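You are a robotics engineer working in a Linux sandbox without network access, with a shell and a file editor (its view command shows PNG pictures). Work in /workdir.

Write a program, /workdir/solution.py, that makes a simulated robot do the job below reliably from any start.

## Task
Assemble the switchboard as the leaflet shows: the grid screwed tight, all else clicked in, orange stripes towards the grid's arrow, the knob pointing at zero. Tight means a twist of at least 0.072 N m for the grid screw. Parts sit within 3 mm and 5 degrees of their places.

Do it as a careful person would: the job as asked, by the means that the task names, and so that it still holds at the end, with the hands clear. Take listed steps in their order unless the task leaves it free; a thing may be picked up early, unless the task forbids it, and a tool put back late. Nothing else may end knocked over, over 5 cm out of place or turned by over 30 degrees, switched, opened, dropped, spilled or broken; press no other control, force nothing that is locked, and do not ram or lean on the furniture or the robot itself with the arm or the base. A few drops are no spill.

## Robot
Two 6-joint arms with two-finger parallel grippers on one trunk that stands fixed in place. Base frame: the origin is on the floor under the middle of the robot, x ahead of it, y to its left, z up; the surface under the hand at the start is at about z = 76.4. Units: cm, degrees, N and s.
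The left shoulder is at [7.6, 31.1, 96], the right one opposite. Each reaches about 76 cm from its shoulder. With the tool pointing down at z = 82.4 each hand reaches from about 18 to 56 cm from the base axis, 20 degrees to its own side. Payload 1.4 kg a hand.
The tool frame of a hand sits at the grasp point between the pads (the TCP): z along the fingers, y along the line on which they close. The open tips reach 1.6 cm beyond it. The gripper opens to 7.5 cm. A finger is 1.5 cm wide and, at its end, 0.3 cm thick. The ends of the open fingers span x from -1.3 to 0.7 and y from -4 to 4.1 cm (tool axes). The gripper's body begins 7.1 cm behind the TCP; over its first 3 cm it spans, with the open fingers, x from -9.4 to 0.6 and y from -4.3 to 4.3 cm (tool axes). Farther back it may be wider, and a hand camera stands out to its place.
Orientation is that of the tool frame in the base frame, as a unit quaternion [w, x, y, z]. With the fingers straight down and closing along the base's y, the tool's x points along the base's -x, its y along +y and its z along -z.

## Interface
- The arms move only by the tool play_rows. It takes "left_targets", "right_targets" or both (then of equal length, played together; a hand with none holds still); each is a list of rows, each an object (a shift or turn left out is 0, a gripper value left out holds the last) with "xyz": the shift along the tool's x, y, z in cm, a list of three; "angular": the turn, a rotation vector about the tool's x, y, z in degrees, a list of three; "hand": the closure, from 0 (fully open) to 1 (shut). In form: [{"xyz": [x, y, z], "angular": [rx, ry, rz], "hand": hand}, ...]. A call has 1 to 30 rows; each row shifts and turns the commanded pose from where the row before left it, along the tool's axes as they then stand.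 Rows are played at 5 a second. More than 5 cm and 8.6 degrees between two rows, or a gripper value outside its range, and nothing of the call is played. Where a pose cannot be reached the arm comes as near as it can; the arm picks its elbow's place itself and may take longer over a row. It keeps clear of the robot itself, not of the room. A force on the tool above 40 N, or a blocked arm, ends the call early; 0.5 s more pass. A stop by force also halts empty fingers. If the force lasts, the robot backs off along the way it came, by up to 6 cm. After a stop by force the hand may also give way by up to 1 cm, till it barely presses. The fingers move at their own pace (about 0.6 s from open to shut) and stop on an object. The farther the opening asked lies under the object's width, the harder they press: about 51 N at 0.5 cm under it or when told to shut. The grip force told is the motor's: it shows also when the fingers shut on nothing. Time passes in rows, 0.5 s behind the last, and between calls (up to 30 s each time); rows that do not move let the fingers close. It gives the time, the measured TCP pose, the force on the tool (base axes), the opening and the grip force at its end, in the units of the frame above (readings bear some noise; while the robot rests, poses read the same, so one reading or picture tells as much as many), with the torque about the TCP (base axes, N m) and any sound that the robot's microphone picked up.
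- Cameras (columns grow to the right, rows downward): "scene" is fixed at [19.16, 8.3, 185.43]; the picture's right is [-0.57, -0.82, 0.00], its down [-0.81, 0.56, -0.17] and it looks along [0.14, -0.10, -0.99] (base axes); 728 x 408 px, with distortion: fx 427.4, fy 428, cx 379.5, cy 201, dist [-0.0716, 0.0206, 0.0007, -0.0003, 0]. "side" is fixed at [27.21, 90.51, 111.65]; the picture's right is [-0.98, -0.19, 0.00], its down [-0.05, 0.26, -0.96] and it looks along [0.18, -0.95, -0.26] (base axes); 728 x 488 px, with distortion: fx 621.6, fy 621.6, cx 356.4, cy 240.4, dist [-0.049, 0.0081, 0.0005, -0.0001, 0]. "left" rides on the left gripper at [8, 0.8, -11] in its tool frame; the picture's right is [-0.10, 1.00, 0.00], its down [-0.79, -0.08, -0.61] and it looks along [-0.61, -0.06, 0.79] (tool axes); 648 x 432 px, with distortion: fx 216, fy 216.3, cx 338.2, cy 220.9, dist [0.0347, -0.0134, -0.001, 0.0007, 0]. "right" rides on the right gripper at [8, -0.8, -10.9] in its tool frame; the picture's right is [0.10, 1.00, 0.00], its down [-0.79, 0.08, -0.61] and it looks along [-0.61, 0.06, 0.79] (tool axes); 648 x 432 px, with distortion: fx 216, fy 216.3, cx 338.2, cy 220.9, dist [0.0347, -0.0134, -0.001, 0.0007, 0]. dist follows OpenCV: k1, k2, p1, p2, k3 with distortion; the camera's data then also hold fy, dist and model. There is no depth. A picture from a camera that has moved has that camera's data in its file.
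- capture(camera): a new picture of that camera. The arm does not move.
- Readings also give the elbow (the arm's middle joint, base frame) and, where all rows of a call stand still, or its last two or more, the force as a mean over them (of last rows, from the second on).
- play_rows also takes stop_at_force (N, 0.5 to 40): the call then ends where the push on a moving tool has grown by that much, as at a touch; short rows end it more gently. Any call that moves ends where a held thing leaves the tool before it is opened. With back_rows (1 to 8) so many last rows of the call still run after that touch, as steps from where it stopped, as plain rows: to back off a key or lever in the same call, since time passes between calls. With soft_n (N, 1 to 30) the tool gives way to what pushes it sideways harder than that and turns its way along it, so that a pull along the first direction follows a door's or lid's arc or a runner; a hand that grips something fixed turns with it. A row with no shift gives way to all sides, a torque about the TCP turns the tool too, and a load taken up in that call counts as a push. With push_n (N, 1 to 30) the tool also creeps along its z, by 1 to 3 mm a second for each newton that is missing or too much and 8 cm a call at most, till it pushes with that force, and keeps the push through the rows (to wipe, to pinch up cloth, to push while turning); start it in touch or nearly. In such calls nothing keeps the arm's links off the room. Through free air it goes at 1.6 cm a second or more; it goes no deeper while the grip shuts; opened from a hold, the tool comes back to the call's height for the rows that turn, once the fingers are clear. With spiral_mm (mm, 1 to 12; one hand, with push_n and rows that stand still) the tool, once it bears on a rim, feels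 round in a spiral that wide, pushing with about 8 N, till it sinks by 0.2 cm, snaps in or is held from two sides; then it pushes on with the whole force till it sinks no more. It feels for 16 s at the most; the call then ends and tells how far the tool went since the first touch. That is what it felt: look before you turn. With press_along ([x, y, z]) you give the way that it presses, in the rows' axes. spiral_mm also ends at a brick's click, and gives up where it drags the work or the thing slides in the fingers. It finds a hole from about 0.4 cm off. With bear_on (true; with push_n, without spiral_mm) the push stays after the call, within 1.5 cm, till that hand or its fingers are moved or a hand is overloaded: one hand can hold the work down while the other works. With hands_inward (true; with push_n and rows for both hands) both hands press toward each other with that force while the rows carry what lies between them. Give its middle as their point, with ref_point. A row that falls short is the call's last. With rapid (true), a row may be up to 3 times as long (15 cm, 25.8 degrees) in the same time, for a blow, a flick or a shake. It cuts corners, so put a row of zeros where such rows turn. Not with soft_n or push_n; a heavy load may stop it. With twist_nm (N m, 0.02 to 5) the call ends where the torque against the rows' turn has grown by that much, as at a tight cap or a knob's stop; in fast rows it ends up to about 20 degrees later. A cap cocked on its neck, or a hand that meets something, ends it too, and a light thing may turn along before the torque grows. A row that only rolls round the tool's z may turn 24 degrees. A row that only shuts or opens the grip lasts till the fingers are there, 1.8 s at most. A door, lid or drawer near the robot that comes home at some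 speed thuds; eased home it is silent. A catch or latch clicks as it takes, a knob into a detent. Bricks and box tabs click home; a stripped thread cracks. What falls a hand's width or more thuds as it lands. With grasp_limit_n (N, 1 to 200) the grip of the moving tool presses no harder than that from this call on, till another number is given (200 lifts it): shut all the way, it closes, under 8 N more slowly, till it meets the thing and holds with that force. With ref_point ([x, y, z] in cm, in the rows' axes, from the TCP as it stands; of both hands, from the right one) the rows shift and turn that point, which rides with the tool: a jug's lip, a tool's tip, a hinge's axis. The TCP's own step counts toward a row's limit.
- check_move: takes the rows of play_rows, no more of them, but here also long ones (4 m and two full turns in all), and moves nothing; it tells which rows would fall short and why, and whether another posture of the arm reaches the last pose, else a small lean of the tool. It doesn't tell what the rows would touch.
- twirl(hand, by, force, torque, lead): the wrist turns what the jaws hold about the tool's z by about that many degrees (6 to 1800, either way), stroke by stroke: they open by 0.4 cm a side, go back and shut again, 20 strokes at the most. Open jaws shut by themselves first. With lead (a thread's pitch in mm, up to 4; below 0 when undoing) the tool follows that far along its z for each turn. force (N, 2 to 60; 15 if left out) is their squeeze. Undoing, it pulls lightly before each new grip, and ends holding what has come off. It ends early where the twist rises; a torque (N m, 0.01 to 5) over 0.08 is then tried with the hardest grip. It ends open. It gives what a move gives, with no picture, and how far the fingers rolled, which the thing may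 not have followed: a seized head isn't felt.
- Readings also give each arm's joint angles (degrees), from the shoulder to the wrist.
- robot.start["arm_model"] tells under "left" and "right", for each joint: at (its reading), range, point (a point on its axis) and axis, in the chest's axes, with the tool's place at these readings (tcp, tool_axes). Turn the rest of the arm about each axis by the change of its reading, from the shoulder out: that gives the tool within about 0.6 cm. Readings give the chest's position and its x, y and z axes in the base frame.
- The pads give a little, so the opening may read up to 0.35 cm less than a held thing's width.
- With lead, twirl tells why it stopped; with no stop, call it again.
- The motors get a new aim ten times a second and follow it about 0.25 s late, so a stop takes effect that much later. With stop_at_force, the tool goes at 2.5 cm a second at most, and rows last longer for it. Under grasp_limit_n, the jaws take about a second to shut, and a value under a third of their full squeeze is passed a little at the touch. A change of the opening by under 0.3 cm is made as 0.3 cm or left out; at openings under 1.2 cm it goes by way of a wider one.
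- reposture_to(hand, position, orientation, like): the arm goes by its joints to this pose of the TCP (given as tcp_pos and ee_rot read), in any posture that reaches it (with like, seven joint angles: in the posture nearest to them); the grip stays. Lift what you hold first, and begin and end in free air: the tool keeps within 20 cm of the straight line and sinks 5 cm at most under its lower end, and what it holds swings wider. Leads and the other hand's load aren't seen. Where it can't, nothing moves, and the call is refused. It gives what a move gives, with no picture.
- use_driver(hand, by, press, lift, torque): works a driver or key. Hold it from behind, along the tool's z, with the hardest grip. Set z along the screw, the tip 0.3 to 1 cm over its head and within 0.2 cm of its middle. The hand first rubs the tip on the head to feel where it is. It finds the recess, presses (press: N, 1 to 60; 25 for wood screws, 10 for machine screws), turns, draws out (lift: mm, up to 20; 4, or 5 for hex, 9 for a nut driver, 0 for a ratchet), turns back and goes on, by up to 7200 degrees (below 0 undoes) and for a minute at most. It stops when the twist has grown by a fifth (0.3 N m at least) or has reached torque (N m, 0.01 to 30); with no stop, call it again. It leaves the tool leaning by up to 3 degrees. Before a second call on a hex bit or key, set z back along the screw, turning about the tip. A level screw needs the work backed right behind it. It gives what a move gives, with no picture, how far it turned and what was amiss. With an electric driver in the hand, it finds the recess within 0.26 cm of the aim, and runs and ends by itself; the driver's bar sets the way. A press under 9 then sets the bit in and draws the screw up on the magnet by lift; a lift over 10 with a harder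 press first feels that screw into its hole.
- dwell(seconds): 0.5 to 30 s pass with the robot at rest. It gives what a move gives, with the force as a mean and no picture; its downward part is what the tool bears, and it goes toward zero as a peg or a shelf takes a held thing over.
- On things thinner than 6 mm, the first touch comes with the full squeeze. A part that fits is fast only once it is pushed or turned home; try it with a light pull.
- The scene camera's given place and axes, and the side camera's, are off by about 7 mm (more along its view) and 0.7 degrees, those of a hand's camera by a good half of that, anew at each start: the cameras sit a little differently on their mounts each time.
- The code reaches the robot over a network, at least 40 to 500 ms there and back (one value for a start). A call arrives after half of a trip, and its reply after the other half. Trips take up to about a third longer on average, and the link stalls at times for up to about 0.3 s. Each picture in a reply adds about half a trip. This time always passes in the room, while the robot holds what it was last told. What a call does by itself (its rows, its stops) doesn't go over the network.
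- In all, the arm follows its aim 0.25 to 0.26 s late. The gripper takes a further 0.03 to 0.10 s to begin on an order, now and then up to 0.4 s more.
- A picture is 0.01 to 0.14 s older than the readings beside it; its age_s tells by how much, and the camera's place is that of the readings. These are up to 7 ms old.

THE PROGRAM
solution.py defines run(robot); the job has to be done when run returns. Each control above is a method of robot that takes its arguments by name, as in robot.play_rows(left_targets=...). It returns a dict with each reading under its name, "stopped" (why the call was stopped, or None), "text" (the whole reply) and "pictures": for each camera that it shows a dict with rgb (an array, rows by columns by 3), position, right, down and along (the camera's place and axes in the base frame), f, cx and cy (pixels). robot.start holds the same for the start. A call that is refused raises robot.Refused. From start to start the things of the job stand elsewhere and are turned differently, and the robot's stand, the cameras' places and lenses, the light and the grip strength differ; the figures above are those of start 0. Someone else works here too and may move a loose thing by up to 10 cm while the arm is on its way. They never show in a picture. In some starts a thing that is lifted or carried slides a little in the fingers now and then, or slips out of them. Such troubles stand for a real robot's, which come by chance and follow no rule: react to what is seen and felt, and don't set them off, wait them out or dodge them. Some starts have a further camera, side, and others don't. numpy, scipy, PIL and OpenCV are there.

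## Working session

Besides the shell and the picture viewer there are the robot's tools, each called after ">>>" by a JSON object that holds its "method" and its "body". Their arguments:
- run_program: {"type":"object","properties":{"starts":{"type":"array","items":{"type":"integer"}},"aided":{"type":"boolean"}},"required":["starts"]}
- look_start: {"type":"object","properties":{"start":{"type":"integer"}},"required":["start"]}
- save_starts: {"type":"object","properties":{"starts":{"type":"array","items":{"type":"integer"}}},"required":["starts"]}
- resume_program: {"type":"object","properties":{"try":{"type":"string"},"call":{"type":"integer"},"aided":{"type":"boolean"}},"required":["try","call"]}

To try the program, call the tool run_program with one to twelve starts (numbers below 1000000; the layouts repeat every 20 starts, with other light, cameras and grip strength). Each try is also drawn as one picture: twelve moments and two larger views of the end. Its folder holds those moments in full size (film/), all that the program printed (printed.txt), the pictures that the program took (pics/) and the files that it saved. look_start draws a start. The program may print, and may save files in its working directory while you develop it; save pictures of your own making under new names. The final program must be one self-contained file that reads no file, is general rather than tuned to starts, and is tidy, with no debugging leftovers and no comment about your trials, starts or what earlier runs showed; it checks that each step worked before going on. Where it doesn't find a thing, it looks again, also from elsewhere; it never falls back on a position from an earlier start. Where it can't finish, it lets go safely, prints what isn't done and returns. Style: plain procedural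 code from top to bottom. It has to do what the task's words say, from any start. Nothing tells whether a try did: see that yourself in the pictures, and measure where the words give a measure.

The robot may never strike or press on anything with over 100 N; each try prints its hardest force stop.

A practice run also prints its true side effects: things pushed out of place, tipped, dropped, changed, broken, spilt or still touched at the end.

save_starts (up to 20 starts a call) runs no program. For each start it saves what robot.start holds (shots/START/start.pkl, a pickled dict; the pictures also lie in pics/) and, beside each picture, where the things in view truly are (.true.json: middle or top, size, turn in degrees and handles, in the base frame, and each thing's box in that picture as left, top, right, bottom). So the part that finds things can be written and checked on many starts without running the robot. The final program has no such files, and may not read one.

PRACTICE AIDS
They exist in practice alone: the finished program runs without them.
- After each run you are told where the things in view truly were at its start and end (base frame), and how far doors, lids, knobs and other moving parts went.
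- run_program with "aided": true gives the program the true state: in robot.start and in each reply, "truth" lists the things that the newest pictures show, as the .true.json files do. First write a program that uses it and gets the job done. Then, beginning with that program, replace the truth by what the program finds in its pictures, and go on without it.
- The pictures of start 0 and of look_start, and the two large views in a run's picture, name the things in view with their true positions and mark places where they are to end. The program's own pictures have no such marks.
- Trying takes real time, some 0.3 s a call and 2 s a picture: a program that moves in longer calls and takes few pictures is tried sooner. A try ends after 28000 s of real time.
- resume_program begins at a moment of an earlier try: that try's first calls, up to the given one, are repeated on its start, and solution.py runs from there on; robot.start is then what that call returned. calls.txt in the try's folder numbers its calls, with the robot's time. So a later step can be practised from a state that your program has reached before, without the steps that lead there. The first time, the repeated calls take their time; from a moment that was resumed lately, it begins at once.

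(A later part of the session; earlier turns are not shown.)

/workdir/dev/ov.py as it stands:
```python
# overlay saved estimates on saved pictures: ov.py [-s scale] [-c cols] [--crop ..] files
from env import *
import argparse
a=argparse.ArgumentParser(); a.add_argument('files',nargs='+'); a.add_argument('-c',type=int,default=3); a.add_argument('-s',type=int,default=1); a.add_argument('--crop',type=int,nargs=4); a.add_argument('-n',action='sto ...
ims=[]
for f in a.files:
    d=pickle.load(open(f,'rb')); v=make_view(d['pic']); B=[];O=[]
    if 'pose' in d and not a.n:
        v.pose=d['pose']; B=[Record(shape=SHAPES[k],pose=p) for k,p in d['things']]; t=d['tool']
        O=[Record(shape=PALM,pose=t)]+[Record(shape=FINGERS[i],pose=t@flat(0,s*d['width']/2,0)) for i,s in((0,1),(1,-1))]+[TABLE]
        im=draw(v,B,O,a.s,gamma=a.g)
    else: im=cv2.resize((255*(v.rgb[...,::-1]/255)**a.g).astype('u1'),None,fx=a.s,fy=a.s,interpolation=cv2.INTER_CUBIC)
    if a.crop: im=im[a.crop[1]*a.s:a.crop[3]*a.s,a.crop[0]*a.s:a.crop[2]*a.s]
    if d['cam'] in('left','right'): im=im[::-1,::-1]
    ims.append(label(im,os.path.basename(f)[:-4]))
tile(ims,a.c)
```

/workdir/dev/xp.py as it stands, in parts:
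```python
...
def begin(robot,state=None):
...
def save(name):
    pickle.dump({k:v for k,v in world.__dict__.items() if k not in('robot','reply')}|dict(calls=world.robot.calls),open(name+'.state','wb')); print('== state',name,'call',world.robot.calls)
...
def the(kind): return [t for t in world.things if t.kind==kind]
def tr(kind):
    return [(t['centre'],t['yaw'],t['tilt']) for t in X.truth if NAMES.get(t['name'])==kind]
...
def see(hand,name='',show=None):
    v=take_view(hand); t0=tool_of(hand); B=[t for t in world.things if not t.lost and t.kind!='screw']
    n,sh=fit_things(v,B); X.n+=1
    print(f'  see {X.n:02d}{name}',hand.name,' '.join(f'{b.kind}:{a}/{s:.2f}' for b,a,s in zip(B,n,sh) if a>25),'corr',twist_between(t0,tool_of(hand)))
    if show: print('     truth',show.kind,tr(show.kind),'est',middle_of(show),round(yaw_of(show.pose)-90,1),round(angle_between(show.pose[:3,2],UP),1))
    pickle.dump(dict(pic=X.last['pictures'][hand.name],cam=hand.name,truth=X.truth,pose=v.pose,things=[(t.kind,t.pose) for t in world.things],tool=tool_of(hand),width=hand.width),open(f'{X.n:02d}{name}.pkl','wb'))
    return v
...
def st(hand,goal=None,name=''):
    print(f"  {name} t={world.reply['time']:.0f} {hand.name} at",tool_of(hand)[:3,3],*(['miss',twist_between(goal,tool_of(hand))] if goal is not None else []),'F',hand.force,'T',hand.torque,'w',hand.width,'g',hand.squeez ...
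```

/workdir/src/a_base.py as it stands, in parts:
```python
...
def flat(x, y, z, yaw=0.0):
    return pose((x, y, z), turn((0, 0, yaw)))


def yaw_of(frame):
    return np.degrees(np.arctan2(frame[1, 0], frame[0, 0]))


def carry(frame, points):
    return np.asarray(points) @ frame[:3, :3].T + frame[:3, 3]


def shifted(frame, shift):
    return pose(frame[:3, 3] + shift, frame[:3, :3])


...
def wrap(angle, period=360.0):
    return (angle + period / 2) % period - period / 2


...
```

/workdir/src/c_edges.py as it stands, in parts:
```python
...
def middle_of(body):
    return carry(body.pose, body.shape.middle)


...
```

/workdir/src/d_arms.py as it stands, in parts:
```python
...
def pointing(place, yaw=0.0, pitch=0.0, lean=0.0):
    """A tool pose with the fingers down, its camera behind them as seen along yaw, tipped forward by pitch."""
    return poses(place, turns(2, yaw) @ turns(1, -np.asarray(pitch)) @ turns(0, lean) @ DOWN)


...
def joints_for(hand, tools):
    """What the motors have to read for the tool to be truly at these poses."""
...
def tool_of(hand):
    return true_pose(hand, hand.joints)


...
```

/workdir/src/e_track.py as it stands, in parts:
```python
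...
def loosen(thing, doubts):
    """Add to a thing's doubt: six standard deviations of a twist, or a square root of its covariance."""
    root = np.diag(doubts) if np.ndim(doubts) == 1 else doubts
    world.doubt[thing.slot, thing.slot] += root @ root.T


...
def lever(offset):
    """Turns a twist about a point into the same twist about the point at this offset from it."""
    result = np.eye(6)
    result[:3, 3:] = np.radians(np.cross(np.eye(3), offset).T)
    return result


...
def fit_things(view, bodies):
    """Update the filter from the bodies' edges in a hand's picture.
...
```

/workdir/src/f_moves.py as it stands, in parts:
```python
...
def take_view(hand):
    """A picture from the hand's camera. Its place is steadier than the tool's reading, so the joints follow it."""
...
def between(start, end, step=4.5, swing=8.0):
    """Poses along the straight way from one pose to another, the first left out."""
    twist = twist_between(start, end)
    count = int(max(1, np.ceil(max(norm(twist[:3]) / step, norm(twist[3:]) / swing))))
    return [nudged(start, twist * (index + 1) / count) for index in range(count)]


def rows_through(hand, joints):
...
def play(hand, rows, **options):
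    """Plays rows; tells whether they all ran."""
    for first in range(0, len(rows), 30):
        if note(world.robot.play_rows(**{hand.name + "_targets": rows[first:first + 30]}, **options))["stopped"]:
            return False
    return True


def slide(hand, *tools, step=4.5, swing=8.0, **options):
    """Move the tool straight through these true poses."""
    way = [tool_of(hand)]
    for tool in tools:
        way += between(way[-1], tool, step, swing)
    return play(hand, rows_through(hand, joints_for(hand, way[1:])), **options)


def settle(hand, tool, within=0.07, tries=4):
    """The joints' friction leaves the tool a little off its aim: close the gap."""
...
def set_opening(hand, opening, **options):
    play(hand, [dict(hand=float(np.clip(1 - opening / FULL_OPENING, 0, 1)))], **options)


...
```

```bash
cd /workdir && cat > lg <<'E'
#!/bin/bash
# show a run's log compactly
f=$(ls -d /workdir/runs/$1*/log.txt | head -1)
sed -E -e 's/, \(\[62.7, -11.0, 77.2\], -62.0, 180\)//' -e 's/ (rocker|regulator|knob|plate|socket|board):[0-9]+\/[0-9.]+//g' -e '/said: stopped in row/d' $f | cut -c1-${2:-260}
E
chmod +x lg; ./lg 009; cd dev; python3 ov.py ../runs/009_start3/0[2-5]*.pkl -s 4 --crop 280 160 390 250 -c 4 -n
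```

```text
  fly t=124 right at [39.42 -5.84 84.84] miss [-0.03 -0.11  0.28 -0.01 -0.26 -0.48] F [-1.2 -1.4 -0.5] T [-0.01  0.03  0.05] w 2.17 g 0.1
  see 01over right box:234/0.99 grid:288/0.76 corr [-0.09  0.04  0.12 -0.01  0.07  0.15]
     truth screw [([39.4, -5.7, 81.0], -90.0, 0)] est [39.57 -5.83 80.97] -90.1 0.3
[39.4  -5.77 80.94]
   t=135 right at [39.42 -5.71 82.77] miss [-0.03  0.02  0.21  0.18 -0.11 -0.01] F [-1.2 -1.   0.7] T [ 0.   -0.04 -0.05] w 2.17 g 0.1
  see 02down right box:257/0.96 grid:305/0.76 corr [ 0.04 -0.06  0.02  0.03  0.06 -0.1 ]
     truth screw [([39.4, -5.7, 81.0], -90.0, 0)] est [39.57 -5.82 80.97] -90.1 0.3
== state screw_around call 108
    said: fingers rolled: 399.0 | strokes: 7
   t=210 right at [40.3  -5.37 82.72] miss [  0.85   0.35   0.16  -0.41   0.22 -38.21] F [0.37 0.42 0.34] T [ 0.02 -0.02 -0.01] w 7.49 g 0.1
  see 03tw right box:241/0.00 grid:673/0.05 corr [ 0.02  0.03 -0.    0.02 -0.11 -0.06]
     truth screw [([40.7, -3.2, 80.9], 159.0, 0)] est [39.57 -5.82 80.97] -90.1 0.3
[([41.8, 4.5, 79.1], -98.0, 0)] [([41.8, 4.6, 81.1], -98.0, 0)]
    stopped: the grip shut on nothing
    said: fingers rolled: 430.0 | strokes: 3 | stopped: the grip shut on nothing
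   t=274 right at [41.13 -5.13 82.62] miss [ 1.68  0.59  0.06 -0.2  -0.18 58.53] F [-0.02  0.15  0.5 ] T [-0.01  0.02 -0.01] w 0.0 g 1.9
  see 04tw right box:217/0.05 grid:185/0.06 corr [-0.01 -0.06  0.09 -0.13 -0.06 -0.  ]
     truth screw [([37.3, -5.3, 80.8], 81.0, 0)] est [39.57 -5.82 80.97] -90.1 0.3
[([39.2, 2.3, 79.1], -104.0, 0)] [([39.3, 2.2, 81.1], -104.0, 0)]
    stopped: the jaws are shut, and hold nothing
    said: fingers rolled: 0.0 | strokes: 0 | stopped: the jaws are shut, and hold nothing
   t=277 right at [41.   -5.02 82.65] miss [ 1.55  0.71  0.09 -0.38 -0.18 58.48] F [-0.39  0.11  0.8 ] T [-0.01 -0.01  0.02] w 0.0 g 2.1
  see 05tw right box:221/0.06 grid:192/0.04 corr [-0.   -0.01  0.01  0.01  0.01  0.02]
     truth screw [([37.3, -5.3, 80.8], 81.0, 0)] est [39.57 -5.82 80.97] -90.1 0.3
[([39.2, 2.3, 79.1], -104.0, 0)] [([39.3, 2.2, 81.1], -104.0, 0)]
    stopped: the jaws are shut, and hold nothing
    said: fingers rolled: 0.0 | strokes: 0 | stopped: the jaws are shut, and hold nothing
   t=280 right at [41.   -5.03 82.65] miss [ 1.55  0.69  0.09 -0.37 -0.18 58.51] F [-0.32  0.16  0.84] T [0.02 0.02 0.  ] w 0.0 g 1.9
  see 06tw right box:221/0.05 grid:188/0.04 corr [-0.   -0.01  0.    0.    0.    0.01]
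     truth screw [([37.3, -5.3, 80.8], 81.0, 0)] est [39.57 -5.82 80.97] -90.1 0.3
[([39.2, 2.3, 79.1], -104.0, 0)] [([39.3, 2.2, 81.1], -104.0, 0)]
```

View /workdir/v/t.png

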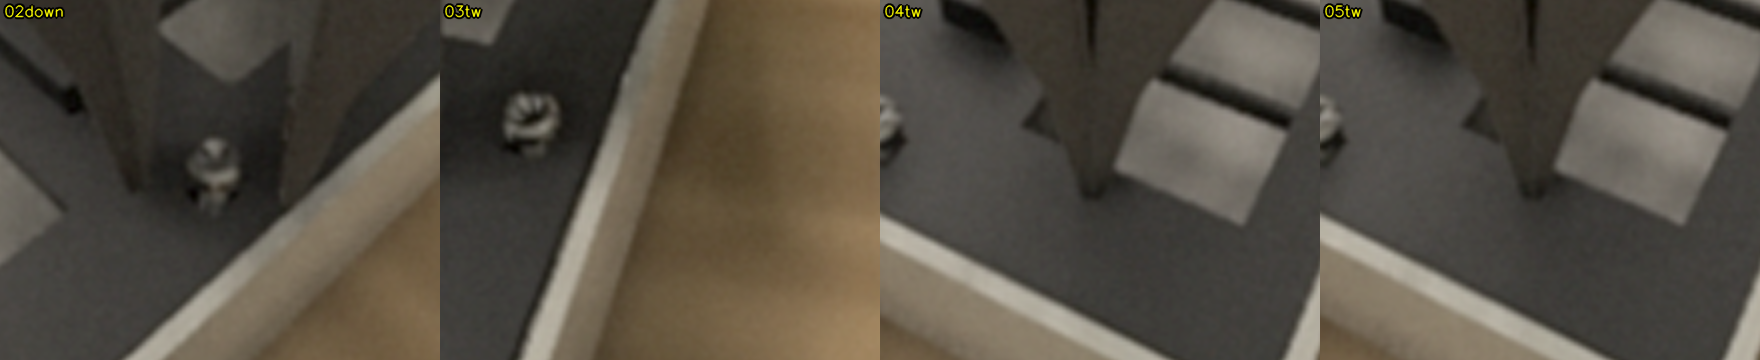

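```bash
cd /workdir && cat > solution.py <<'E'
import sys; sys.path.insert(0,'/workdir/dev')
from xp import *
def run(robot):
    L,R=begin(robot,'/workdir/runs/009_start3/screw_around.state')
    box,grid=the('box')[0],the('grid')[0]
    sc=the('screw')[0]
    hole=lambda: carry(box.pose,(0,-7.8,3.62))
    aim=lambda dz,yaw: pointing(hole()+(0,0,dz),yaw)@flat(-0.07,0,-1.62)
    def shake(s,a):
        d=np.zeros((len(world.doubt),3))
        for t in(box,grid): d[t.slot]=(lever(middle_of(t)-hole())*[s,s,0,0,0,a])[:,[0,1,5]]
        world.doubt+=d@d.T; loosen(grid,[.03,.03,0,0,0,.1])
    a0,a1=125,-55
    for i in range(12):
        slide(R,aim(1.2,a0) if i==0 else aim(.15,a0)) if i else slide(R,aim(1.2,40),aim(1.2,a0))
        settle(R,aim(.15,a0),.06); shake(.03,.2); see(R,'pre'); settle(R,aim(.15,a0),.06); st(R,aim(0,a0),'ready')
        set_opening(R,0,grasp_limit_n=25); st(R,aim(0,a0),'shut')
        slide(R,*[aim(.15,a) for a in np.linspace(a0,a1,23)[1:]],swing=8.4,twist_nm=0.1); st(R,aim(0,a1),'turned')
        set_opening(R,2.2); shake(.3,1.5); see(R,'post'); print(i,tr('screw'),tr('box'),tr('grid'),'est',middle_of(box),yaw_of(box.pose)-90)
        save(f'stroke{i}')
E
```

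```text
(no output)
```

>>> {"method": "resume_program", "body": {"try": "009_start3", "call": 108, "aided": true}}

```text
start 3: the program ran to its end; ended at 392 s after 140 calls; force stops 0; side effects: none; picture: runs/010_start3/film.png
truly, at the start (base frame, cm): surface box middle [39.5, 2.0, 79.1], turned -90.0 degrees; module grid middle [53.0, 26.5, 78.8], turned -90.0 degrees; grid screw middle [58.5, -2.8, 78.1], turned -90.0 degrees; grid screw middle [62.7, -11.0, 77.2], turned -62.0 degrees; rocker switch module middle [38.0, 17.0, 79.0], turned -90.0 degrees; rocker switch module middle [38.0, 22.8, 79.0], turned -90.0 degrees; rocker switch module middle [38.0, 28.6, 79.0], turned -90.0 degrees; rocker switch module middle [38.0, 34.4, 79.0], turned -90.0 degrees; red indicator module middle [26.5, -14.4, 78.2], turned 180.0 degrees; black fuse module middle [31.3, -21.6, 78.5], turned 144.0 degrees; three-pin module middle [32.6, -29.6, 78.7], turned -84.0 degrees; fan regulator module middle [39.5, -25.4, 79.1], turned -95.0 degrees; regulator knob middle [39.8, -18.9, 78.1], turned -14.0 degrees; face plate middle [53.5, -23.5, 78.7], turned -90.0 degrees; switchboard kit board middle [45.0, 2.0, 77.2], turned -90.0 degrees; cross screwdriver middle [52.5, 1.9, 78.8], turned -90.0 degrees
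truly, at the end (base frame, cm): surface box middle [38.8, 3.2, 79.1], turned -119.0 degrees; module grid middle [38.8, 3.3, 81.1], turned -119.0 degrees; grid screw middle [35.0, -3.6, 80.5], turned -65.0 degrees; grid screw middle [62.7, -11.0, 77.2], turned -62.0 degrees; rocker switch module middle [38.0, 17.0, 79.0], turned -90.0 degrees; rocker switch module middle [38.0, 22.8, 79.0], turned -90.0 degrees; rocker switch module middle [38.0, 28.6, 79.0], turned -90.0 degrees; rocker switch module middle [38.0, 34.4, 79.0], turned -90.0 degrees; red indicator module middle [26.4, -14.4, 78.2], turned 180.0 degrees; black fuse module middle [31.3, -21.6, 78.5], turned 144.0 degrees; three-pin module middle [32.6, -29.6, 78.7], turned -84.0 degrees; fan regulator module middle [39.5, -25.4, 79.1], turned -95.0 degrees; regulator knob middle [39.8, -18.9, 78.1], turned -14.0 degrees; face plate middle [53.5, -23.5, 78.7], turned -90.0 degrees; switchboard kit board middle [45.0, 2.0, 77.2], turned -90.0 degrees; cross screwdriver middle [52.5, 2.0, 78.8], turned -89.0 degrees
```

```bash
cd /workdir && ./lg 010 | grep -v '^==\|pre right\|ready' | sed -e 's/the commanded pose now.*//' | cut -c1-210
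```

```text
  shut t=148 right at [39.42 -5.71 82.71] miss [ 0.04 -0.02  0.15  0.06 -0.01  0.03] F [0.88 0.5  1.07] T [ 0.01 -0.02 -0.02] w 0.8 g 34.0
    stopped: stopped in row 22 (right hand): the torque grew by the amount asked; the commanded pose is now the measured one
  turned t=156 right at [39.11 -5.67 82.64] miss [-0.36  0.14  0.08 -0.03  0.17  8.5 ] F [-0.3 -0.3  0.6] T [ 0.05 -0.03 -0.06] w 0.8 g 34.8
  see 02post right box:154/0.97 grid:790/0.77 corr [ 0.    0.13 -0.01  0.07 -0.19  0.01]
0 [([39.0, -5.5, 80.9], 99.0, 0)] [([39.9, 2.3, 79.1], -97.0, 0)] [([39.8, 2.2, 81.1], -97.0, 0)] est [39.83  2.27 79.12] -96.68343528802512
  shut t=171 right at [38.97 -5.28 82.79] miss [ 0.07  0.09  0.22  0.4  -0.13  0.05] F [0.37 0.39 0.41] T [-0.06  0.03  0.  ] w 0.8 g 34.0
  turned t=176 right at [38.89 -5.51 82.73] miss [-0.1  -0.03  0.16 -0.3  -0.    0.38] F [ 1.9 -0.4  2.9] T [0.04 0.02 0.01] w 0.8 g 34.0
  see 04post right box:137/0.99 grid:770/0.78 corr [ 0.05  0.04  0.01  0.   -0.18 -0.08]
1 [([38.7, -5.3, 80.9], -80.0, 0)] [([39.7, 2.5, 79.1], -98.0, 0)] [([39.7, 2.5, 81.1], -98.0, 0)] est [39.65  2.46 79.12] -97.66306151748813
  shut t=192 right at [38.48 -5.12 82.69] miss [-0.07  0.05  0.12  0.02  0.1  -0.06] F [0.73 0.48 0.83] T [-0.02  0.08 -0.02] w 0.78 g 34.2
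    stopped: stopped in row 22 (right hand): the torque grew by the amount asked; the commanded pose is now the measured one
  turned t=201 right at [38.39 -5.24 82.66] miss [-0.24  0.05  0.09 -0.02  0.2  13.5 ] F [-0.9  0.   0.8] T [-0.01  0.03 -0.02] w 0.78 g 34.3
  see 06post right box:147/0.63 grid:778/0.78 corr [-0.02  0.19  0.03  0.09 -0.05  0.11]
2 [([38.2, -5.0, 80.9], 115.0, 0)] [([40.1, 2.5, 79.1], -104.0, 0)] [([40.2, 2.5, 81.1], -104.0, 0)] est [40.16  2.51 79.12] -104.10634166617234
  shut t=212 right at [38.21 -5.03 82.69] miss [ 0.06 -0.08  0.13  0.23  0.25 -0.05] F [ 0.32  0.27 -0.08] T [ 0.04  0.   -0.03] w 0.8 g 35.4
  turned t=218 right at [38.02 -5.05 82.67] miss [-0.21  0.01  0.11 -0.22 -0.06  0.94] F [ 0.9  0.3 -0.5] T [ 0.01 -0.03 -0.01] w 0.8 g 35.4
  see 08post right box:170/0.98 grid:783/0.75 corr [-0.07  0.1  -0.03  0.1  -0.01  0.17]
3 [([37.7, -4.8, 80.8], -64.0, 0)] [([40.0, 2.7, 79.1], -107.0, 0)] [([40.0, 2.8, 81.1], -107.0, 0)] est [40.01  2.58 79.12] -107.15220517724693
  shut t=234 right at [37.65 -4.71 82.67] miss [-0.02  0.06  0.11  0.   -0.   -0.17] F [ 0.   -0.32  0.27] T [ 0.01  0.03 -0.01] w 0.78 g 34.8
  turned t=239 right at [37.73 -4.88 82.67] miss [-0.01  0.01  0.11 -0.22 -0.31  0.19] F [2.1 0.7 1.1] T [-0.06  0.07  0.01] w 0.78 g 34.5
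  see 10post right box:146/0.97 grid:784/0.73 corr [-0.01  0.08 -0.03  0.08 -0.02  0.05]
4 [([37.5, -4.7, 80.8], 116.0, 0)] [([40.0, 2.7, 79.1], -108.0, 0)] [([40.0, 2.8, 81.1], -108.0, 0)] est [39.93  2.7  79.12] -108.06162915380509
  shut t=254 right at [37.48 -4.54 82.76] miss [ 0.03  0.06  0.2   0.04 -0.14  0.27] F [0.37 0.61 1.03] T [-0.07  0.05 -0.01] w 0.78 g 33.9
  turned t=260 right at [37.46 -4.72 82.76] miss [-0.07 -0.01  0.2  -0.48  0.46  0.32] F [1.3 0.3 2. ] T [ 0.04 -0.03  0.02] w 0.8 g 34.5
  see 12post right box:157/0.99 grid:788/0.74 corr [-0.02  0.05 -0.03  0.05 -0.03  0.14]
5 [([37.2, -4.5, 80.7], -65.0, 0)] [([39.8, 2.9, 79.1], -109.0, 0)] [([39.8, 2.9, 81.1], -109.0, 0)] est [39.75  2.79 79.12] -109.40723080092494
  shut t=277 right at [37.09 -4.42 82.81] miss [-0.01  0.04  0.24  0.37 -0.02 -0.05] F [0.4  0.62 0.52] T [-0.01  0.07 -0.02] w 0.78 g 33.9
  turned t=282 right at [37.22 -4.68 82.69] miss [ 0.04 -0.1   0.12 -0.28  0.11  0.43] F [-0.4 -0.3 -0.4] T [ 0.05 -0.05  0.01] w 0.8 g 34.9
  see 14post right box:163/0.98 grid:791/0.76 corr [ 0.04  0.05 -0.    0.09 -0.12  0.04]
6 [([37.0, -4.4, 80.7], 115.0, 0)] [([39.7, 2.9, 79.1], -110.0, 0)] [([39.7, 3.0, 81.1], -110.0, 0)] est [39.66  2.85 79.13] -109.8932620839394
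  shut t=299 right at [36.96 -4.36 82.67] miss [ 0.02  0.01  0.1   0.01 -0.08 -0.06] F [-0.05 -0.53 -0.07] T [-0.02 -0.02  0.02] w 0.78 g 34.4
  turned t=305 right at [36.91 -4.37 82.63] miss [-0.11  0.12  0.06  0.23 -0.15  0.84] F [-0.2 -0.2  3.3] T [ 0.   -0.11  0.02] w 0.8 g 34.7
  see 16post right box:162/0.95 grid:791/0.78 corr [-0.02  0.09 -0.01  0.13 -0.03  0.19]
7 [([36.7, -4.2, 80.7], -65.0, 0)] [([39.6, 3.1, 79.1], -112.0, 0)] [([39.5, 3.1, 81.1], -112.0, 0)] est [39.6   2.96 79.13] -111.80388875266824
  shut t=321 right at [36.61 -4.22 82.64] miss [-0.04 -0.05  0.07 -0.07 -0.14 -0.19] F [0.34 0.09 0.24] T [-0.04  0.05 -0.02] w 0.78 g 34.9
  turned t=327 right at [36.75 -4.3  82.74] miss [ 0.02 -0.02  0.16 -0.03 -0.14  0.33] F [0.9 1.2 0.4] T [ 0.04 -0.01 -0.03] w 0.8 g 34.3
  see 18post right box:200/0.98 grid:786/0.79 corr [-0.02  0.08 -0.04  0.06  0.01  0.13]
8 [([36.6, -4.1, 80.6], 115.0, 0)] [([39.6, 3.0, 79.1], -113.0, 0)] [([39.5, 3.1, 81.1], -113.0, 0)] est [39.57  2.98 79.13] -112.84480830098168
  shut t=344 right at [36.52 -4.11 82.72] miss [ 0.05 -0.02  0.15 -0.08  0.09 -0.05] F [0.44 0.47 0.22] T [0.   0.   0.02] w 0.78 g 35.3
  turned t=349 right at [36.39 -4.25 82.71] miss [-0.17 -0.05  0.14 -0.03  0.37  0.82] F [0.5 0.3 0.1] T [ 0.05 -0.09 -0.01] w 0.8 g 34.7
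  see 20post right box:205/0.99 grid:794/0.78 corr [-0.02  0.08 -0.05  0.03  0.05  0.1 ]
9 [([36.0, -4.1, 80.6], -65.0, 0)] [([39.3, 3.0, 79.1], -115.0, 0)] [([39.3, 3.1, 81.1], -115.0, 0)] est [39.3   2.97 79.13] -114.65083571358545
  shut t=364 right at [35.99 -4.06 82.67] miss [ 0.   -0.06  0.1  -0.26  0.14 -0.36] F [ 0.05 -0.22  0.03] T [-0.01 -0.05  0.03] w 0.78 g 33.0
  turned t=370 right at [35.89 -4.14 82.68] miss [-0.18 -0.02  0.11 -0.2  -0.18  0.67] F [ 2.1 -0.5  2.7] T [-0.01 -0.01  0.  ] w 0.8 g 33.8
  see 22post right box:175/0.98 grid:785/0.79 corr [-0.    0.09 -0.04  0.07  0.01  0.13]
10 [([35.6, -3.9, 80.6], 116.0, 0)] [([39.1, 3.1, 79.1], -116.0, 0)] [([39.0, 3.2, 81.1], -116.0, 0)] est [39.06  3.07 79.13] -116.24415275554648
  shut t=385 right at [35.46 -3.76 82.75] miss [-0.09  0.02  0.18 -0.02 -0.09 -0.11] F [ 0.03  0.23 -0.08] T [0.02 0.   0.06] w 0.8 g 34.0
  turned t=390 right at [35.46 -3.99 82.66] miss [-0.17 -0.09  0.08 -0.31  0.38  0.91] F [ 0.8 -0.5 -0.8] T [ 0.07 -0.07  0.04] w 0.8 g 34.0
  see 24post right box:176/0.98 grid:782/0.77 corr [-0.02  0.05 -0.04  0.05  0.01  0.15]
11 [([35.0, -3.6, 80.5], -65.0, 0)] [([38.8, 3.2, 79.1], -119.0, 0)] [([38.8, 3.3, 81.1], -119.0, 0)] est [38.81  3.14 79.13] -118.67706654047318
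```

```bash
cd /workdir && cat >> dev/xp.py <<'E'
def shake(things,about,s,a):
    d=np.zeros((len(world.doubt),3))
    for t in things: d[t.slot]=(lever(middle_of(t)-about)*[s,s,0,0,0,a])[:,[0,1,5]]
    world.doubt+=d@d.T
E
cat > solution.py <<'E'
import sys; sys.path.insert(0,'/workdir/dev')
from xp import *
def run(robot):
    L,R=begin(robot,'/workdir/runs/010_start3/stroke11.state')
    box,grid=the('box')[0],the('grid')[0]
    hole=lambda: carry(box.pose,(0,-7.8,3.62))
    aim=lambda dz,yaw: pointing(hole()+(0,0,dz),yaw)@flat(-0.07,0,-1.62)
    a0,a1=125,-55
    for i in range(2):
        slide(R,aim(.15,a0))
        settle(R,aim(.15,a0),.06); shake([box,grid],hole(),.03,.2); see(R,'pre'); settle(R,aim(.15,a0),.06); st(R,aim(0,a0),'ready')
        set_opening(R,0,grasp_limit_n=25); st(R,aim(0,a0),'shut'); h0=hole()
        for a in np.linspace(a0,a1,13)[1:]:
            T=pointing(h0+(0,0,.15),a)@flat(-0.07,0,-1.62)
            play(R,rows_through(R,joints_for(R,between(tool_of(R),T,1,5)))+[{}]*5); st(R,T,f'a{a:.0f}'); 
            shake([box,grid],hole(),.1,4); v=take_view(R); fit_things(v,[box,grid]+the('board')); print('      ',tr('screw')[0],tr('box'))
        save(f'stroke{i}')
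        set_opening(R,2.2); shake([box,grid],hole(),.3,1.5); see(R,'post')
E
```

```text
(no output)
```

>>> {"method": "resume_program", "body": {"try": "010_start3", "call": 248, "aided": true}}

```text
start 3: the program ran to its end; ended at 511 s after 76 calls; force stops 0; side effects: none; picture: runs/011_start3/film.png
truly, at the start (base frame, cm): surface box middle [39.5, 2.0, 79.1], turned -90.0 degrees; module grid middle [53.0, 26.5, 78.8], turned -90.0 degrees; grid screw middle [58.5, -2.8, 78.1], turned -90.0 degrees; grid screw middle [62.7, -11.0, 77.2], turned -62.0 degrees; rocker switch module middle [38.0, 17.0, 79.0], turned -90.0 degrees; rocker switch module middle [38.0, 22.8, 79.0], turned -90.0 degrees; rocker switch module middle [38.0, 28.6, 79.0], turned -90.0 degrees; rocker switch module middle [38.0, 34.4, 79.0], turned -90.0 degrees; red indicator module middle [26.5, -14.4, 78.2], turned 180.0 degrees; black fuse module middle [31.3, -21.6, 78.5], turned 144.0 degrees; three-pin module middle [32.6, -29.6, 78.7], turned -84.0 degrees; fan regulator module middle [39.5, -25.4, 79.1], turned -95.0 degrees; regulator knob middle [39.8, -18.9, 78.1], turned -14.0 degrees; face plate middle [53.5, -23.5, 78.7], turned -90.0 degrees; switchboard kit board middle [45.0, 2.0, 77.2], turned -90.0 degrees; cross screwdriver middle [52.5, 1.9, 78.8], turned -90.0 degrees
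truly, at the end (base frame, cm): surface box middle [39.1, 3.4, 79.1], turned -125.0 degrees; module grid middle [39.1, 3.6, 81.1], turned -125.0 degrees; grid screw middle [34.6, -3.0, 80.5], turned -129.0 degrees; grid screw middle [62.7, -11.0, 77.2], turned -62.0 degrees; rocker switch module middle [38.0, 17.0, 79.0], turned -91.0 degrees; rocker switch module middle [38.0, 22.8, 79.0], turned -90.0 degrees; rocker switch module middle [38.0, 28.6, 79.0], turned -90.0 degrees; rocker switch module middle [38.0, 34.4, 79.0], turned -90.0 degrees; red indicator module middle [26.4, -14.4, 78.2], turned 180.0 degrees; black fuse module middle [31.3, -21.7, 78.5], turned 144.0 degrees; three-pin module middle [32.6, -29.6, 78.7], turned -84.0 degrees; fan regulator module middle [39.5, -25.4, 79.1], turned -95.0 degrees; regulator knob middle [39.8, -18.9, 78.1], turned -14.0 degrees; face plate middle [53.5, -23.5, 78.7], turned -90.0 degrees; switchboard kit board middle [45.0, 2.0, 77.2], turned -90.0 degrees; cross screwdriver middle [52.5, 1.9, 78.8], turned -90.0 degrees
```

```bash
cd /workdir && ./lg 011 | grep -v '^==\|pre right\|ready' | sed -E -e 's/right at \[[^]]*\] //' -e 's/t=[0-9]+//' | paste - - | tr -s ' ' | cut -c1-230
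```

```text
 shut miss [ 0.07 0.06 0.25 0.15 -0.17 0.3 ] F [0.12 0.18 0.03] T [-0.02 0.01 0.01] w 0.76 g 33.2	 a110 miss [ 0.1 0.02 0.08 -0.02 -0.25 0.18] F [-0.86 -0.56 0.96] T [-0.03 0.01 -0.02] w 0.76 g 33.0
 ([35.1, -3.5, 80.5], -76.0, 0) [([38.9, 3.3, 79.1], -119.0, 0)]	 a95 miss [ 0.09 0.01 0.11 -0.06 -0.05 0.29] F [-0.56 -0.7 0.91] T [ 0.02 -0.01 0. ] w 0.78 g 34.7
 ([35.1, -3.5, 80.5], -89.0, 0) [([38.8, 3.3, 79.1], -119.0, 0)]	 a80 miss [ 0.11 -0.02 0.07 0.36 0.4 -0.58] F [-0.39 0.5 3.37] T [0.04 0.02 0. ] w 0.78 g 34.0
 ([35.1, -3.5, 80.5], -104.0, 0) [([38.8, 3.3, 79.1], -119.0, 0)]	 a65 miss [ 0.06 -0.04 0.09 0.25 -0.02 0.35] F [-0.75 0.36 4.98] T [0.04 0.01 0.01] w 0.78 g 34.0
 ([35.1, -3.5, 80.5], -118.0, 0) [([38.8, 3.3, 79.1], -119.0, 0)]	 a50 miss [0.02 0. 0.04 0.2 0.05 0.24] F [-0.22 0.32 6.82] T [ 0.04 -0.01 0.04] w 0.78 g 34.0
 ([35.1, -3.5, 80.5], -131.0, 0) [([38.8, 3.3, 79.1], -119.0, 0)]	 a35 miss [ 0.02 -0.05 0.06 0.15 -0.1 -0.04] F [1.45 2.04 8.08] T [ 0.02 -0.01 0.01] w 0.74 g 33.1
 ([35.1, -3.5, 80.5], -138.0, 0) [([38.8, 3.3, 79.1], -119.0, 0)]	 a20 miss [ 0.02 -0.06 0.02 0.34 0.33 -0.48] F [1.08 1.53 9.04] T [0. 0. 0.04] w 0.74 g 32.9
 ([35.1, -3.5, 80.5], -139.0, 0) [([38.8, 3.3, 79.1], -119.0, 0)]	 a5 miss [-0.03 0. -0.02 -0.12 -0.07 0.37] F [1.65 1.1 9.99] T [0.02 0. 0.08] w 0.76 g 33.9
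 ([35.1, -3.5, 80.5], -142.0, 0) [([38.8, 3.3, 79.1], -119.0, 0)]	 a-10 miss [-0.04 0.02 -0.02 -0.31 -0.08 -0.45] F [0.54 1.32 5.37] T [ 0.01 -0.01 0.05] w 0.78 g 33.4
 ([35.1, -3.5, 80.5], -144.0, 0) [([38.8, 3.3, 79.1], -119.0, 0)]	 a-25 miss [-0.03 0.12 -0.07 0.34 0.51 0.01] F [0.86 1.14 7.13] T [ 0.02 -0.03 0.07] w 0.74 g 32.9
 ([35.1, -3.5, 80.5], -144.0, 0) [([38.8, 3.3, 79.1], -119.0, 0)]	 a-40 miss [ 0.05 0.11 -0.06 0.13 0.23 0.31] F [0.61 1.38 5.01] T [ 0.04 -0.05 0.05] w 0.76 g 33.1
 ([35.1, -3.5, 80.5], -145.0, 0) [([38.8, 3.3, 79.1], -119.0, 0)]	 a-55 miss [ 0.04 0.15 -0.03 -0.31 0.25 0.22] F [0.7 1.03 2.99] T [0.04 0.04 0.03] w 0.78 g 33.7
 ([35.1, -3.5, 80.5], -146.0, 0) [([38.9, 3.3, 79.1], -119.0, 0)]	 see 02post right box:218/0.99 grid:785/0.78 corr [-0.02 0.02 0. 0.01 0.02 0.01]
 said: right hand out of reach, approached as far as the arm can: row 4 (row 4: joint 6 at its end (1 is at the shoulder); short by 0.1 cm and 4.0 degrees)	 said: right hand out of reach, approached as far as the arm can: row 1 (r
 said: right hand out of reach, approached as far as the arm can: row 1 (row 1: joint 6 at its end (1 is at the shoulder); short by 0.1 cm and 7.0 degrees)	 said: right hand out of reach, approached as far as the arm can: row 1 (r
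 said: right hand out of reach, approached as far as the arm can: row 1 (row 1: joint 6 at its end (1 is at the shoulder); short by 0.2 cm and 8.0 degrees)	 said: right hand out of reach, approached as far as the arm can: row 1 (r
 said: right hand out of reach, approached as far as the arm can: row 1 (row 1: joint 6 at its end (1 is at the shoulder); short by 0.2 cm and 8.0 degrees)	 said: right hand out of reach, approached as far as the arm can: row 1 (r
 said: right hand out of reach, approached as far as the arm can: row 1 (row 1: joint 6 at its end (1 is at the shoulder); short by 0.1 cm and 8.0 degrees)	 shut miss [ 0.5 -0.67 0.03 0.5 0.71 150.44] F [-1.04 0.01 0.83] T [ 0.07 
 said: right hand out of reach, approached as far as the arm can: row 1 (row 1: joint 6 at its end (1 is at the shoulder); short by 0.2 cm and 5.0 degrees)	 said: right hand out of reach, approached as far as the arm can: row 1 (r
 a110 miss [ 0.67 -0.94 -0.12 0.77 0.57 165.27] F [-0.9 0.4 0.8] T [0.06 0.01 0.05] w 0.78 g 32.4	 ([35.8, -4.1, 80.5], -145.0, 0) [([39.4, 2.8, 79.1], -118.0, 0)]
 a95 miss [ 0.29 -0.35 -0.07 -0.49 -0.31 -1.09] F [0.44 1.12 0.52] T [-0.01 -0.02 0. ] w 0.78 g 32.6	 ([35.5, -4.7, 80.5], 15.0, 0) [([37.9, 2.7, 79.1], -108.0, 0)]
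 a80 miss [ 0.1 -0.04 0.02 0.21 -0.19 0.6 ] F [-0.69 -0.74 -1. ] T [ 0.01 -0.04 -0.04] w 0.78 g 32.3	 ([35.2, -4.4, 80.6], 2.0, 0) [([37.8, 3.0, 79.2], -109.0, 0)]
 a65 miss [ 0.16 -0.14 -0.04 0.07 -0.04 0.18] F [-0.13 -0.03 -1.51] T [-0.02 -0.07 -0.01] w 0.78 g 32.2	 ([35.1, -4.4, 80.6], -13.0, 0) [([37.8, 3.0, 79.1], -110.0, 0)]
 a50 miss [ 0.04 -0.07 -0.07 -0.23 -0.01 0.02] F [ 1.04 0.75 -1.36] T [-0.04 -0.06 -0.01] w 0.78 g 32.1	 ([34.9, -4.3, 80.6], -27.0, 0) [([37.6, 3.0, 79.1], -110.0, 0)]
 a35 miss [ 0.08 -0.09 -0.04 -0.09 0.16 -0.25] F [ 1.02 0.84 -1.7 ] T [ 0. -0.03 0.02] w 0.78 g 32.0	 ([34.8, -4.2, 80.6], -42.0, 0) [([37.6, 3.1, 79.2], -111.0, 0)]
 a20 miss [-0.12 0.06 0.16 -0.31 0.22 0.03] F [-0.74 -0.17 -1.84] T [-0.11 -0.05 0.05] w 0.78 g 31.8	 ([34.5, -3.8, 80.8], -57.0, 1) [([37.5, 3.4, 79.3], -112.0, 1)]
 a5 miss [ 0.04 -0.1 -0.08 0.07 0.11 0.25] F [-0.32 0.01 -1.91] T [-0.09 -0.01 0.05] w 0.78 g 32.3	 ([34.6, -3.8, 80.6], -71.0, 0) [([37.5, 3.4, 79.1], -112.0, 0)]
 a-10 miss [ 0.06 -0.11 0.09 -0.38 0.01 0.02] F [ 0.79 0.74 -1.75] T [-0.03 0. 0. ] w 0.78 g 31.1	 ([34.6, -3.7, 80.7], -86.0, 1) [([37.6, 3.5, 79.2], -112.0, 1)]
 a-25 miss [-0.13 0.02 -0.01 0. -0.08 -0.22] F [ 0.8 0.89 -1.5 ] T [-0.09 0.02 0.02] w 0.78 g 32.4	 ([34.5, -3.3, 80.6], -101.0, 0) [([37.6, 3.8, 79.2], -114.0, 0)]
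 a-40 miss [ 0.14 0.18 -0.02 -0.06 0.18 -0.04] F [ 0.38 0.27 -1.42] T [-0.06 0.07 -0.01] w 0.78 g 31.8	 ([34.8, -3.0, 80.7], -115.0, 1) [([38.1, 4.1, 79.2], -115.0, 1)]
 a-55 miss [-0.11 0.11 0.12 -0.08 0.19 -0.06] F [ 0.53 1. -1.48] T [-0.06 0.05 0.01] w 0.78 g 31.6	 ([34.7, -3.0, 80.8], -129.0, 1) [([39.1, 3.4, 79.3], -125.0, 1)]
 see 04post right box:241/0.97 grid:788/0.72 corr [ 0.04 -0.05 0.15 -0.2 0.12 0.04]	
```

```bash
cd /workdir && cat > solution.py <<'E'
import sys; sys.path.insert(0,'/workdir/dev')
from xp import *
def run(robot):
    L,R=begin(robot,'/workdir/runs/010_start3/stroke11.state')
    box,grid=the('box')[0],the('grid')[0]
    hole=lambda: carry(box.pose,(0,-7.8,3.62))
    aim=lambda dz,yaw: pointing(hole()+(0,0,dz),yaw)@flat(-0.07,0,-1.62)
    def tz(n=6):
        r=[]
        for _ in range(n): play(R,[{}]); r.append(np.r_[R.force,R.torque*100])
        return np.mean(r,0)
    slide(R,aim(.2,0),aim(.2,60))
    for lim,tw,dz in ((15,.05,.15),(15,.05,.15),(25,.06,.15),(200,.06,.15),(200,.08,.15),(200,.10,.15),(200,.12,.1),(200,.15,.1),(200,.2,.05)):
        slide(R,aim(dz,80))
        settle(R,aim(dz,80),.06); shake([box,grid],hole(),.03,.2); v=take_view(R); fit_things(v,[box,grid]+the('board')); settle(R,aim(dz,80),.06)
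        set_opening(R,0,grasp_limit_n=lim); print('LIM',lim,'TW',tw,'g',R.squeeze,'w',R.width,'dz',round(tool_of(R)[2,3]-1.62-hole()[2],2),'rest',tz()); h0=hole()
        slide(R,*[aim(dz,a) for a in np.linspace(80,-7,30)[1:]],twist_nm=tw); print('   turned',round(yaw_of(tool_of(R))%360-260,1),'dz',round(tool_of(R)[2,3]-1.62-hole()[2],2),'w',R.width,'load',tz())
        set_opening(R,2.2); shake([box,grid],hole(),.3,2); v=take_view(R); fit_things(v,[box,grid]+the('board')); print('      ',tr('screw')[0],tr('box'))
    save('end')
E
```

```text
(no output)
```

>>> {"method": "resume_program", "body": {"try": "010_start3", "call": 248, "aided": true}}

```text
start 3: the program ran to its end; ended at 640 s after 204 calls; force stops 0; side effects: none; picture: runs/012_start3/film.png
truly, at the start (base frame, cm): surface box middle [39.5, 2.0, 79.1], turned -90.0 degrees; module grid middle [53.0, 26.5, 78.8], turned -90.0 degrees; grid screw middle [58.5, -2.8, 78.1], turned -90.0 degrees; grid screw middle [62.7, -11.0, 77.2], turned -62.0 degrees; rocker switch module middle [38.0, 17.0, 79.0], turned -90.0 degrees; rocker switch module middle [38.0, 22.8, 79.0], turned -90.0 degrees; rocker switch module middle [38.0, 28.6, 79.0], turned -90.0 degrees; rocker switch module middle [38.0, 34.4, 79.0], turned -90.0 degrees; red indicator module middle [26.5, -14.4, 78.2], turned 180.0 degrees; black fuse module middle [31.3, -21.6, 78.5], turned 144.0 degrees; three-pin module middle [32.6, -29.6, 78.7], turned -84.0 degrees; fan regulator module middle [39.5, -25.4, 79.1], turned -95.0 degrees; regulator knob middle [39.8, -18.9, 78.1], turned -14.0 degrees; face plate middle [53.5, -23.5, 78.7], turned -90.0 degrees; switchboard kit board middle [45.0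, 2.0, 77.2], turned -90.0 degrees; cross screwdriver middle [52.5, 1.9, 78.8], turned -90.0 degrees
truly, at the end (base frame, cm): surface box middle [38.3, -9.3, 79.1], turned 118.0 degrees; module grid middle [38.4, -9.3, 81.1], turned 119.0 degrees; grid screw middle [34.6, -2.5, 80.5], turned 65.0 degrees; grid screw middle [62.7, -11.0, 77.2], turned -62.0 degrees; rocker switch module middle [38.0, 17.2, 79.0], turned -87.0 degrees; rocker switch module middle [38.0, 22.8, 79.0], turned -90.0 degrees; rocker switch module middle [38.0, 28.6, 79.0], turned -90.0 degrees; rocker switch module middle [38.0, 34.4, 79.0], turned -90.0 degrees; red indicator module middle [26.4, -14.4, 78.2], turned 180.0 degrees; black fuse module middle [31.3, -21.6, 78.5], turned 144.0 degrees; three-pin module middle [32.6, -29.6, 78.7], turned -84.0 degrees; fan regulator module middle [39.5, -25.4, 79.1], turned -95.0 degrees; regulator knob middle [34.8, -21.9, 78.1], turned 16.0 degrees; face plate middle [53.1, -26.8, 78.7], turned -78.0 degrees; switchboard kit board middle [45.0, 2.0, 77.2], turned -90.0 degrees; cross screwdriver middle [54.0, 1.7, 78.8], turned -75.0 degrees
```

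```bash
cd /workdir && ./lg 012 | sed -e 's/; the commanded pose.*//'
```

```text
LIM 15 TW 0.05 g 21.6 w 0.78 dz 0.12 rest [-0.51 -0.51 -0.19 -0.83 -0.83 -0.5 ]
    stopped: stopped in row 26 (right hand): the torque grew by the amount asked
   turned -71.4 dz 0.19 w 0.78 load [-0.82 -0.57 -1.19  0.33  0.17  0.  ]
       ([35.1, -3.4, 80.5], -138.0, 0) [([39.3, 3.2, 79.1], -122.0, 0)]
LIM 15 TW 0.05 g 23.9 w 0.76 dz 0.2 rest [-0.31 -0.39  0.52  2.33 -0.5  -2.17]
    stopped: stopped in row 6 (right hand): the torque grew by the amount asked
   turned -13.4 dz 0.2 w 0.76 load [ 0.56  0.82  0.62 -0.17  0.67 -2.83]
       ([34.9, -3.1, 80.5], -139.0, 0) [([39.2, 3.4, 79.1], -123.0, 0)]
LIM 25 TW 0.06 g 34.9 w 0.74 dz 0.16 rest [-0.59 -0.65  0.66 -0.33 -3.5  -2.17]
    stopped: stopped in row 6 (right hand): the torque grew by the amount asked
   turned -13.8 dz 0.18 w 0.74 load [ 0.34  0.36  0.61 -0.17  0.   -0.67]
       ([34.8, -3.1, 80.5], -140.0, 0) [([39.1, 3.4, 79.1], -124.0, 0)]
LIM 200 TW 0.06 g 50.6 w 0.72 dz 0.12 rest [-0.29 -0.28  1.53  2.17  1.67 -0.67]
    stopped: stopped in row 2 (right hand): the torque grew by the amount asked
   turned -1.7 dz 0.15 w 0.72 load [ 0.62  0.87  0.8   0.33  3.   -2.33]
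       ([34.7, -3.0, 80.5], -141.0, 0) [([39.1, 3.4, 79.1], -124.0, 0)]
LIM 200 TW 0.08 g 50.8 w 0.74 dz 0.11 rest [ 0.65  0.52 -0.07 -0.33  1.17 -1.33]
    stopped: stopped in row 3 (right hand): the torque grew by the amount asked
   turned -4.2 dz 0.12 w 0.74 load [ 0.65  0.75  0.76  1.   -0.17 -2.5 ]
       ([34.6, -2.9, 80.5], -144.0, 0) [([39.1, 3.5, 79.1], -125.0, 0)]
LIM 200 TW 0.1 g 50.8 w 0.74 dz 0.15 rest [ 0.14 -0.12  0.24  0.83  2.5  -0.17]
    stopped: stopped in row 3 (right hand): the torque grew by the amount asked
   turned -3.0 dz 0.14 w 0.74 load [ 0.6   0.87  0.89 -3.17  0.   -2.  ]
       ([34.5, -2.8, 80.5], -147.0, 0) [([39.0, 3.6, 79.1], -126.0, 0)]
LIM 200 TW 0.12 g 51.3 w 0.74 dz 0.16 rest [ 0.01 -0.27  0.05 -1.   -2.67  2.17]
    stopped: stopped in row 12 (right hand): the torque grew by the amount asked
   turned -32.4 dz 0.16 w 0.72 load [-0.77 -0.44  0.06 -0.17 -0.17  2.33]
       ([34.1, -2.4, 80.5], -157.0, 0) [([39.0, 3.6, 79.1], -129.0, 0)]
LIM 200 TW 0.15 g 51.3 w 0.74 dz 0.09 rest [ 0.23 -0.19  0.29 -1.    1.33  4.83]
   turned -86.5 dz 0.18 w 0.74 load [-0.53  0.11  0.02 -0.5   0.5   5.5 ]
       ([34.2, -2.2, 80.5], 117.0, 0) [([41.0, -6.2, 79.1], 150.0, 0)]
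LIM 200 TW 0.2 g 51.5 w 0.72 dz 0.16 rest [ 0.9   0.99  1.91 -0.67 -0.17  2.33]
   turned -85.6 dz 0.11 w 0.72 load [ 0.14  0.04  1.77  2.5  -0.33  6.5 ]
       ([34.6, -2.5, 80.5], 65.0, 0) [([38.3, -9.3, 79.1], 118.0, 0)]
== state end call 452
```

```bash
cd /workdir
cat > solution.py <<'E'
import sys; sys.path.insert(0,'/workdir/dev')
from xp import *
def run(robot):
    L,R=begin(robot,'/workdir/runs/010_start3/stroke11.state')
    box,grid=the('box')[0],the('grid')[0]
    hole=lambda: carry(box.pose,(0,-7.8,3.62))
    aim=lambda dz,yaw: pointing(hole()+(0,0,dz),yaw)@flat(-0.07,0,-1.62)
    def tz(n=3):
        r=[np.r_[R.force,R.torque*100]]
        for _ in range(n): play(R,[{}]); r.append(np.r_[R.force,R.torque*100])
        return np.array(r)[:,[2,5]].T.ravel()
    slide(R,aim(.2,0),aim(.2,60))
    for lim,tw,dz,push in ((200,.1,.2,4),(200,.12,.2,4),(200,.14,.2,4),(200,.16,.2,4),(200,.18,.2,4),(200,.2,.15,4),(200,.25,.1,4),(200,.3,.1,8)):
        slide(R,aim(dz,80))
        settle(R,aim(dz,80),.06); shake([box,grid],hole(),.03,.2); v=take_view(R); fit_things(v,[box,grid]+the('board')); settle(R,aim(dz,80),.06)
        set_opening(R,0,grasp_limit_n=lim); print('LIM',lim,'TW',tw,'g',R.squeeze,'w',R.width,'dz',round(tool_of(R)[2,3]-1.62-hole()[2],2)); h0=hole()
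        play(R,[{}]*3,push_n=push); z=tool_of(R)[2,3]-1.62-hole()[2]; print('   pressed dz',round(z,2),R.force)
        slide(R,*[aim(z,a) for a in np.linspace(80,-7,30)[1:]],twist_nm=tw,push_n=push); print('   turned',round(yaw_of(tool_of(R))%360-260,1),'dz',round(tool_of(R)[2,3]-1.62-hole()[2],2),'w',R.width,'load',tz())
        set_opening(R,2.2); slide(R,shifted(tool_of(R),(0,0,.3))); shake([box,grid],hole(),.3,2); v=take_view(R); fit_things(v,[box,grid]+the('board')); print('      ',tr('screw')[0],tr('box'),'rel',wrap(tr('screw')[0][1]-tr('box')[0][1]))
    save('end')
E
```

```text
(no output)
```

>>> {"method": "resume_program", "body": {"try": "010_start3", "call": 248, "aided": true}}

```text
start 3: the program ran to its end; ended at 593 s after 134 calls; force stops 0; side effects: sb grid is still touched; picture: runs/013_start3/film.png
truly, at the start (base frame, cm): surface box middle [39.5, 2.0, 79.1], turned -90.0 degrees; module grid middle [53.0, 26.5, 78.8], turned -90.0 degrees; grid screw middle [58.5, -2.8, 78.1], turned -90.0 degrees; grid screw middle [62.7, -11.0, 77.2], turned -62.0 degrees; rocker switch module middle [38.0, 17.0, 79.0], turned -90.0 degrees; rocker switch module middle [38.0, 22.8, 79.0], turned -90.0 degrees; rocker switch module middle [38.0, 28.6, 79.0], turned -90.0 degrees; rocker switch module middle [38.0, 34.4, 79.0], turned -90.0 degrees; red indicator module middle [26.5, -14.4, 78.2], turned 180.0 degrees; black fuse module middle [31.3, -21.6, 78.5], turned 144.0 degrees; three-pin module middle [32.6, -29.6, 78.7], turned -84.0 degrees; fan regulator module middle [39.5, -25.4, 79.1], turned -95.0 degrees; regulator knob middle [39.8, -18.9, 78.1], turned -14.0 degrees; face plate middle [53.5, -23.5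, 78.7], turned -90.0 degrees; switchboard kit board middle [45.0, 2.0, 77.2], turned -90.0 degrees; cross screwdriver middle [52.5, 1.9, 78.8], turned -90.0 degrees
truly, at the end (base frame, cm): surface box middle [39.0, 2.7, 79.1], turned -127.0 degrees; module grid middle [39.0, 2.7, 81.1], turned -127.0 degrees; grid screw middle [34.3, -3.5, 80.5], turned 168.0 degrees; grid screw middle [62.7, -11.0, 77.2], turned -62.0 degrees; rocker switch module middle [38.0, 17.0, 79.0], turned -90.0 degrees; rocker switch module middle [38.0, 22.8, 79.0], turned -90.0 degrees; rocker switch module middle [38.0, 28.6, 79.0], turned -90.0 degrees; rocker switch module middle [38.0, 34.4, 79.0], turned -90.0 degrees; red indicator module middle [26.4, -14.4, 78.2], turned 180.0 degrees; black fuse module middle [31.3, -21.6, 78.5], turned 144.0 degrees; three-pin module middle [32.6, -29.6, 78.7], turned -84.0 degrees; fan regulator module middle [39.5, -25.4, 79.1], turned -95.0 degrees; regulator knob middle [39.8, -18.9, 78.1], turned -14.0 degrees; face plate middle [53.5, -23.5, 78.7], turned -90.0 degrees; switchboard kit board middle [45.0, 2.0, 77.2], turned -90.0 degrees; cross screwdriver middle [52.5, 1.9, 78.8], turned -89.0 degrees
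```

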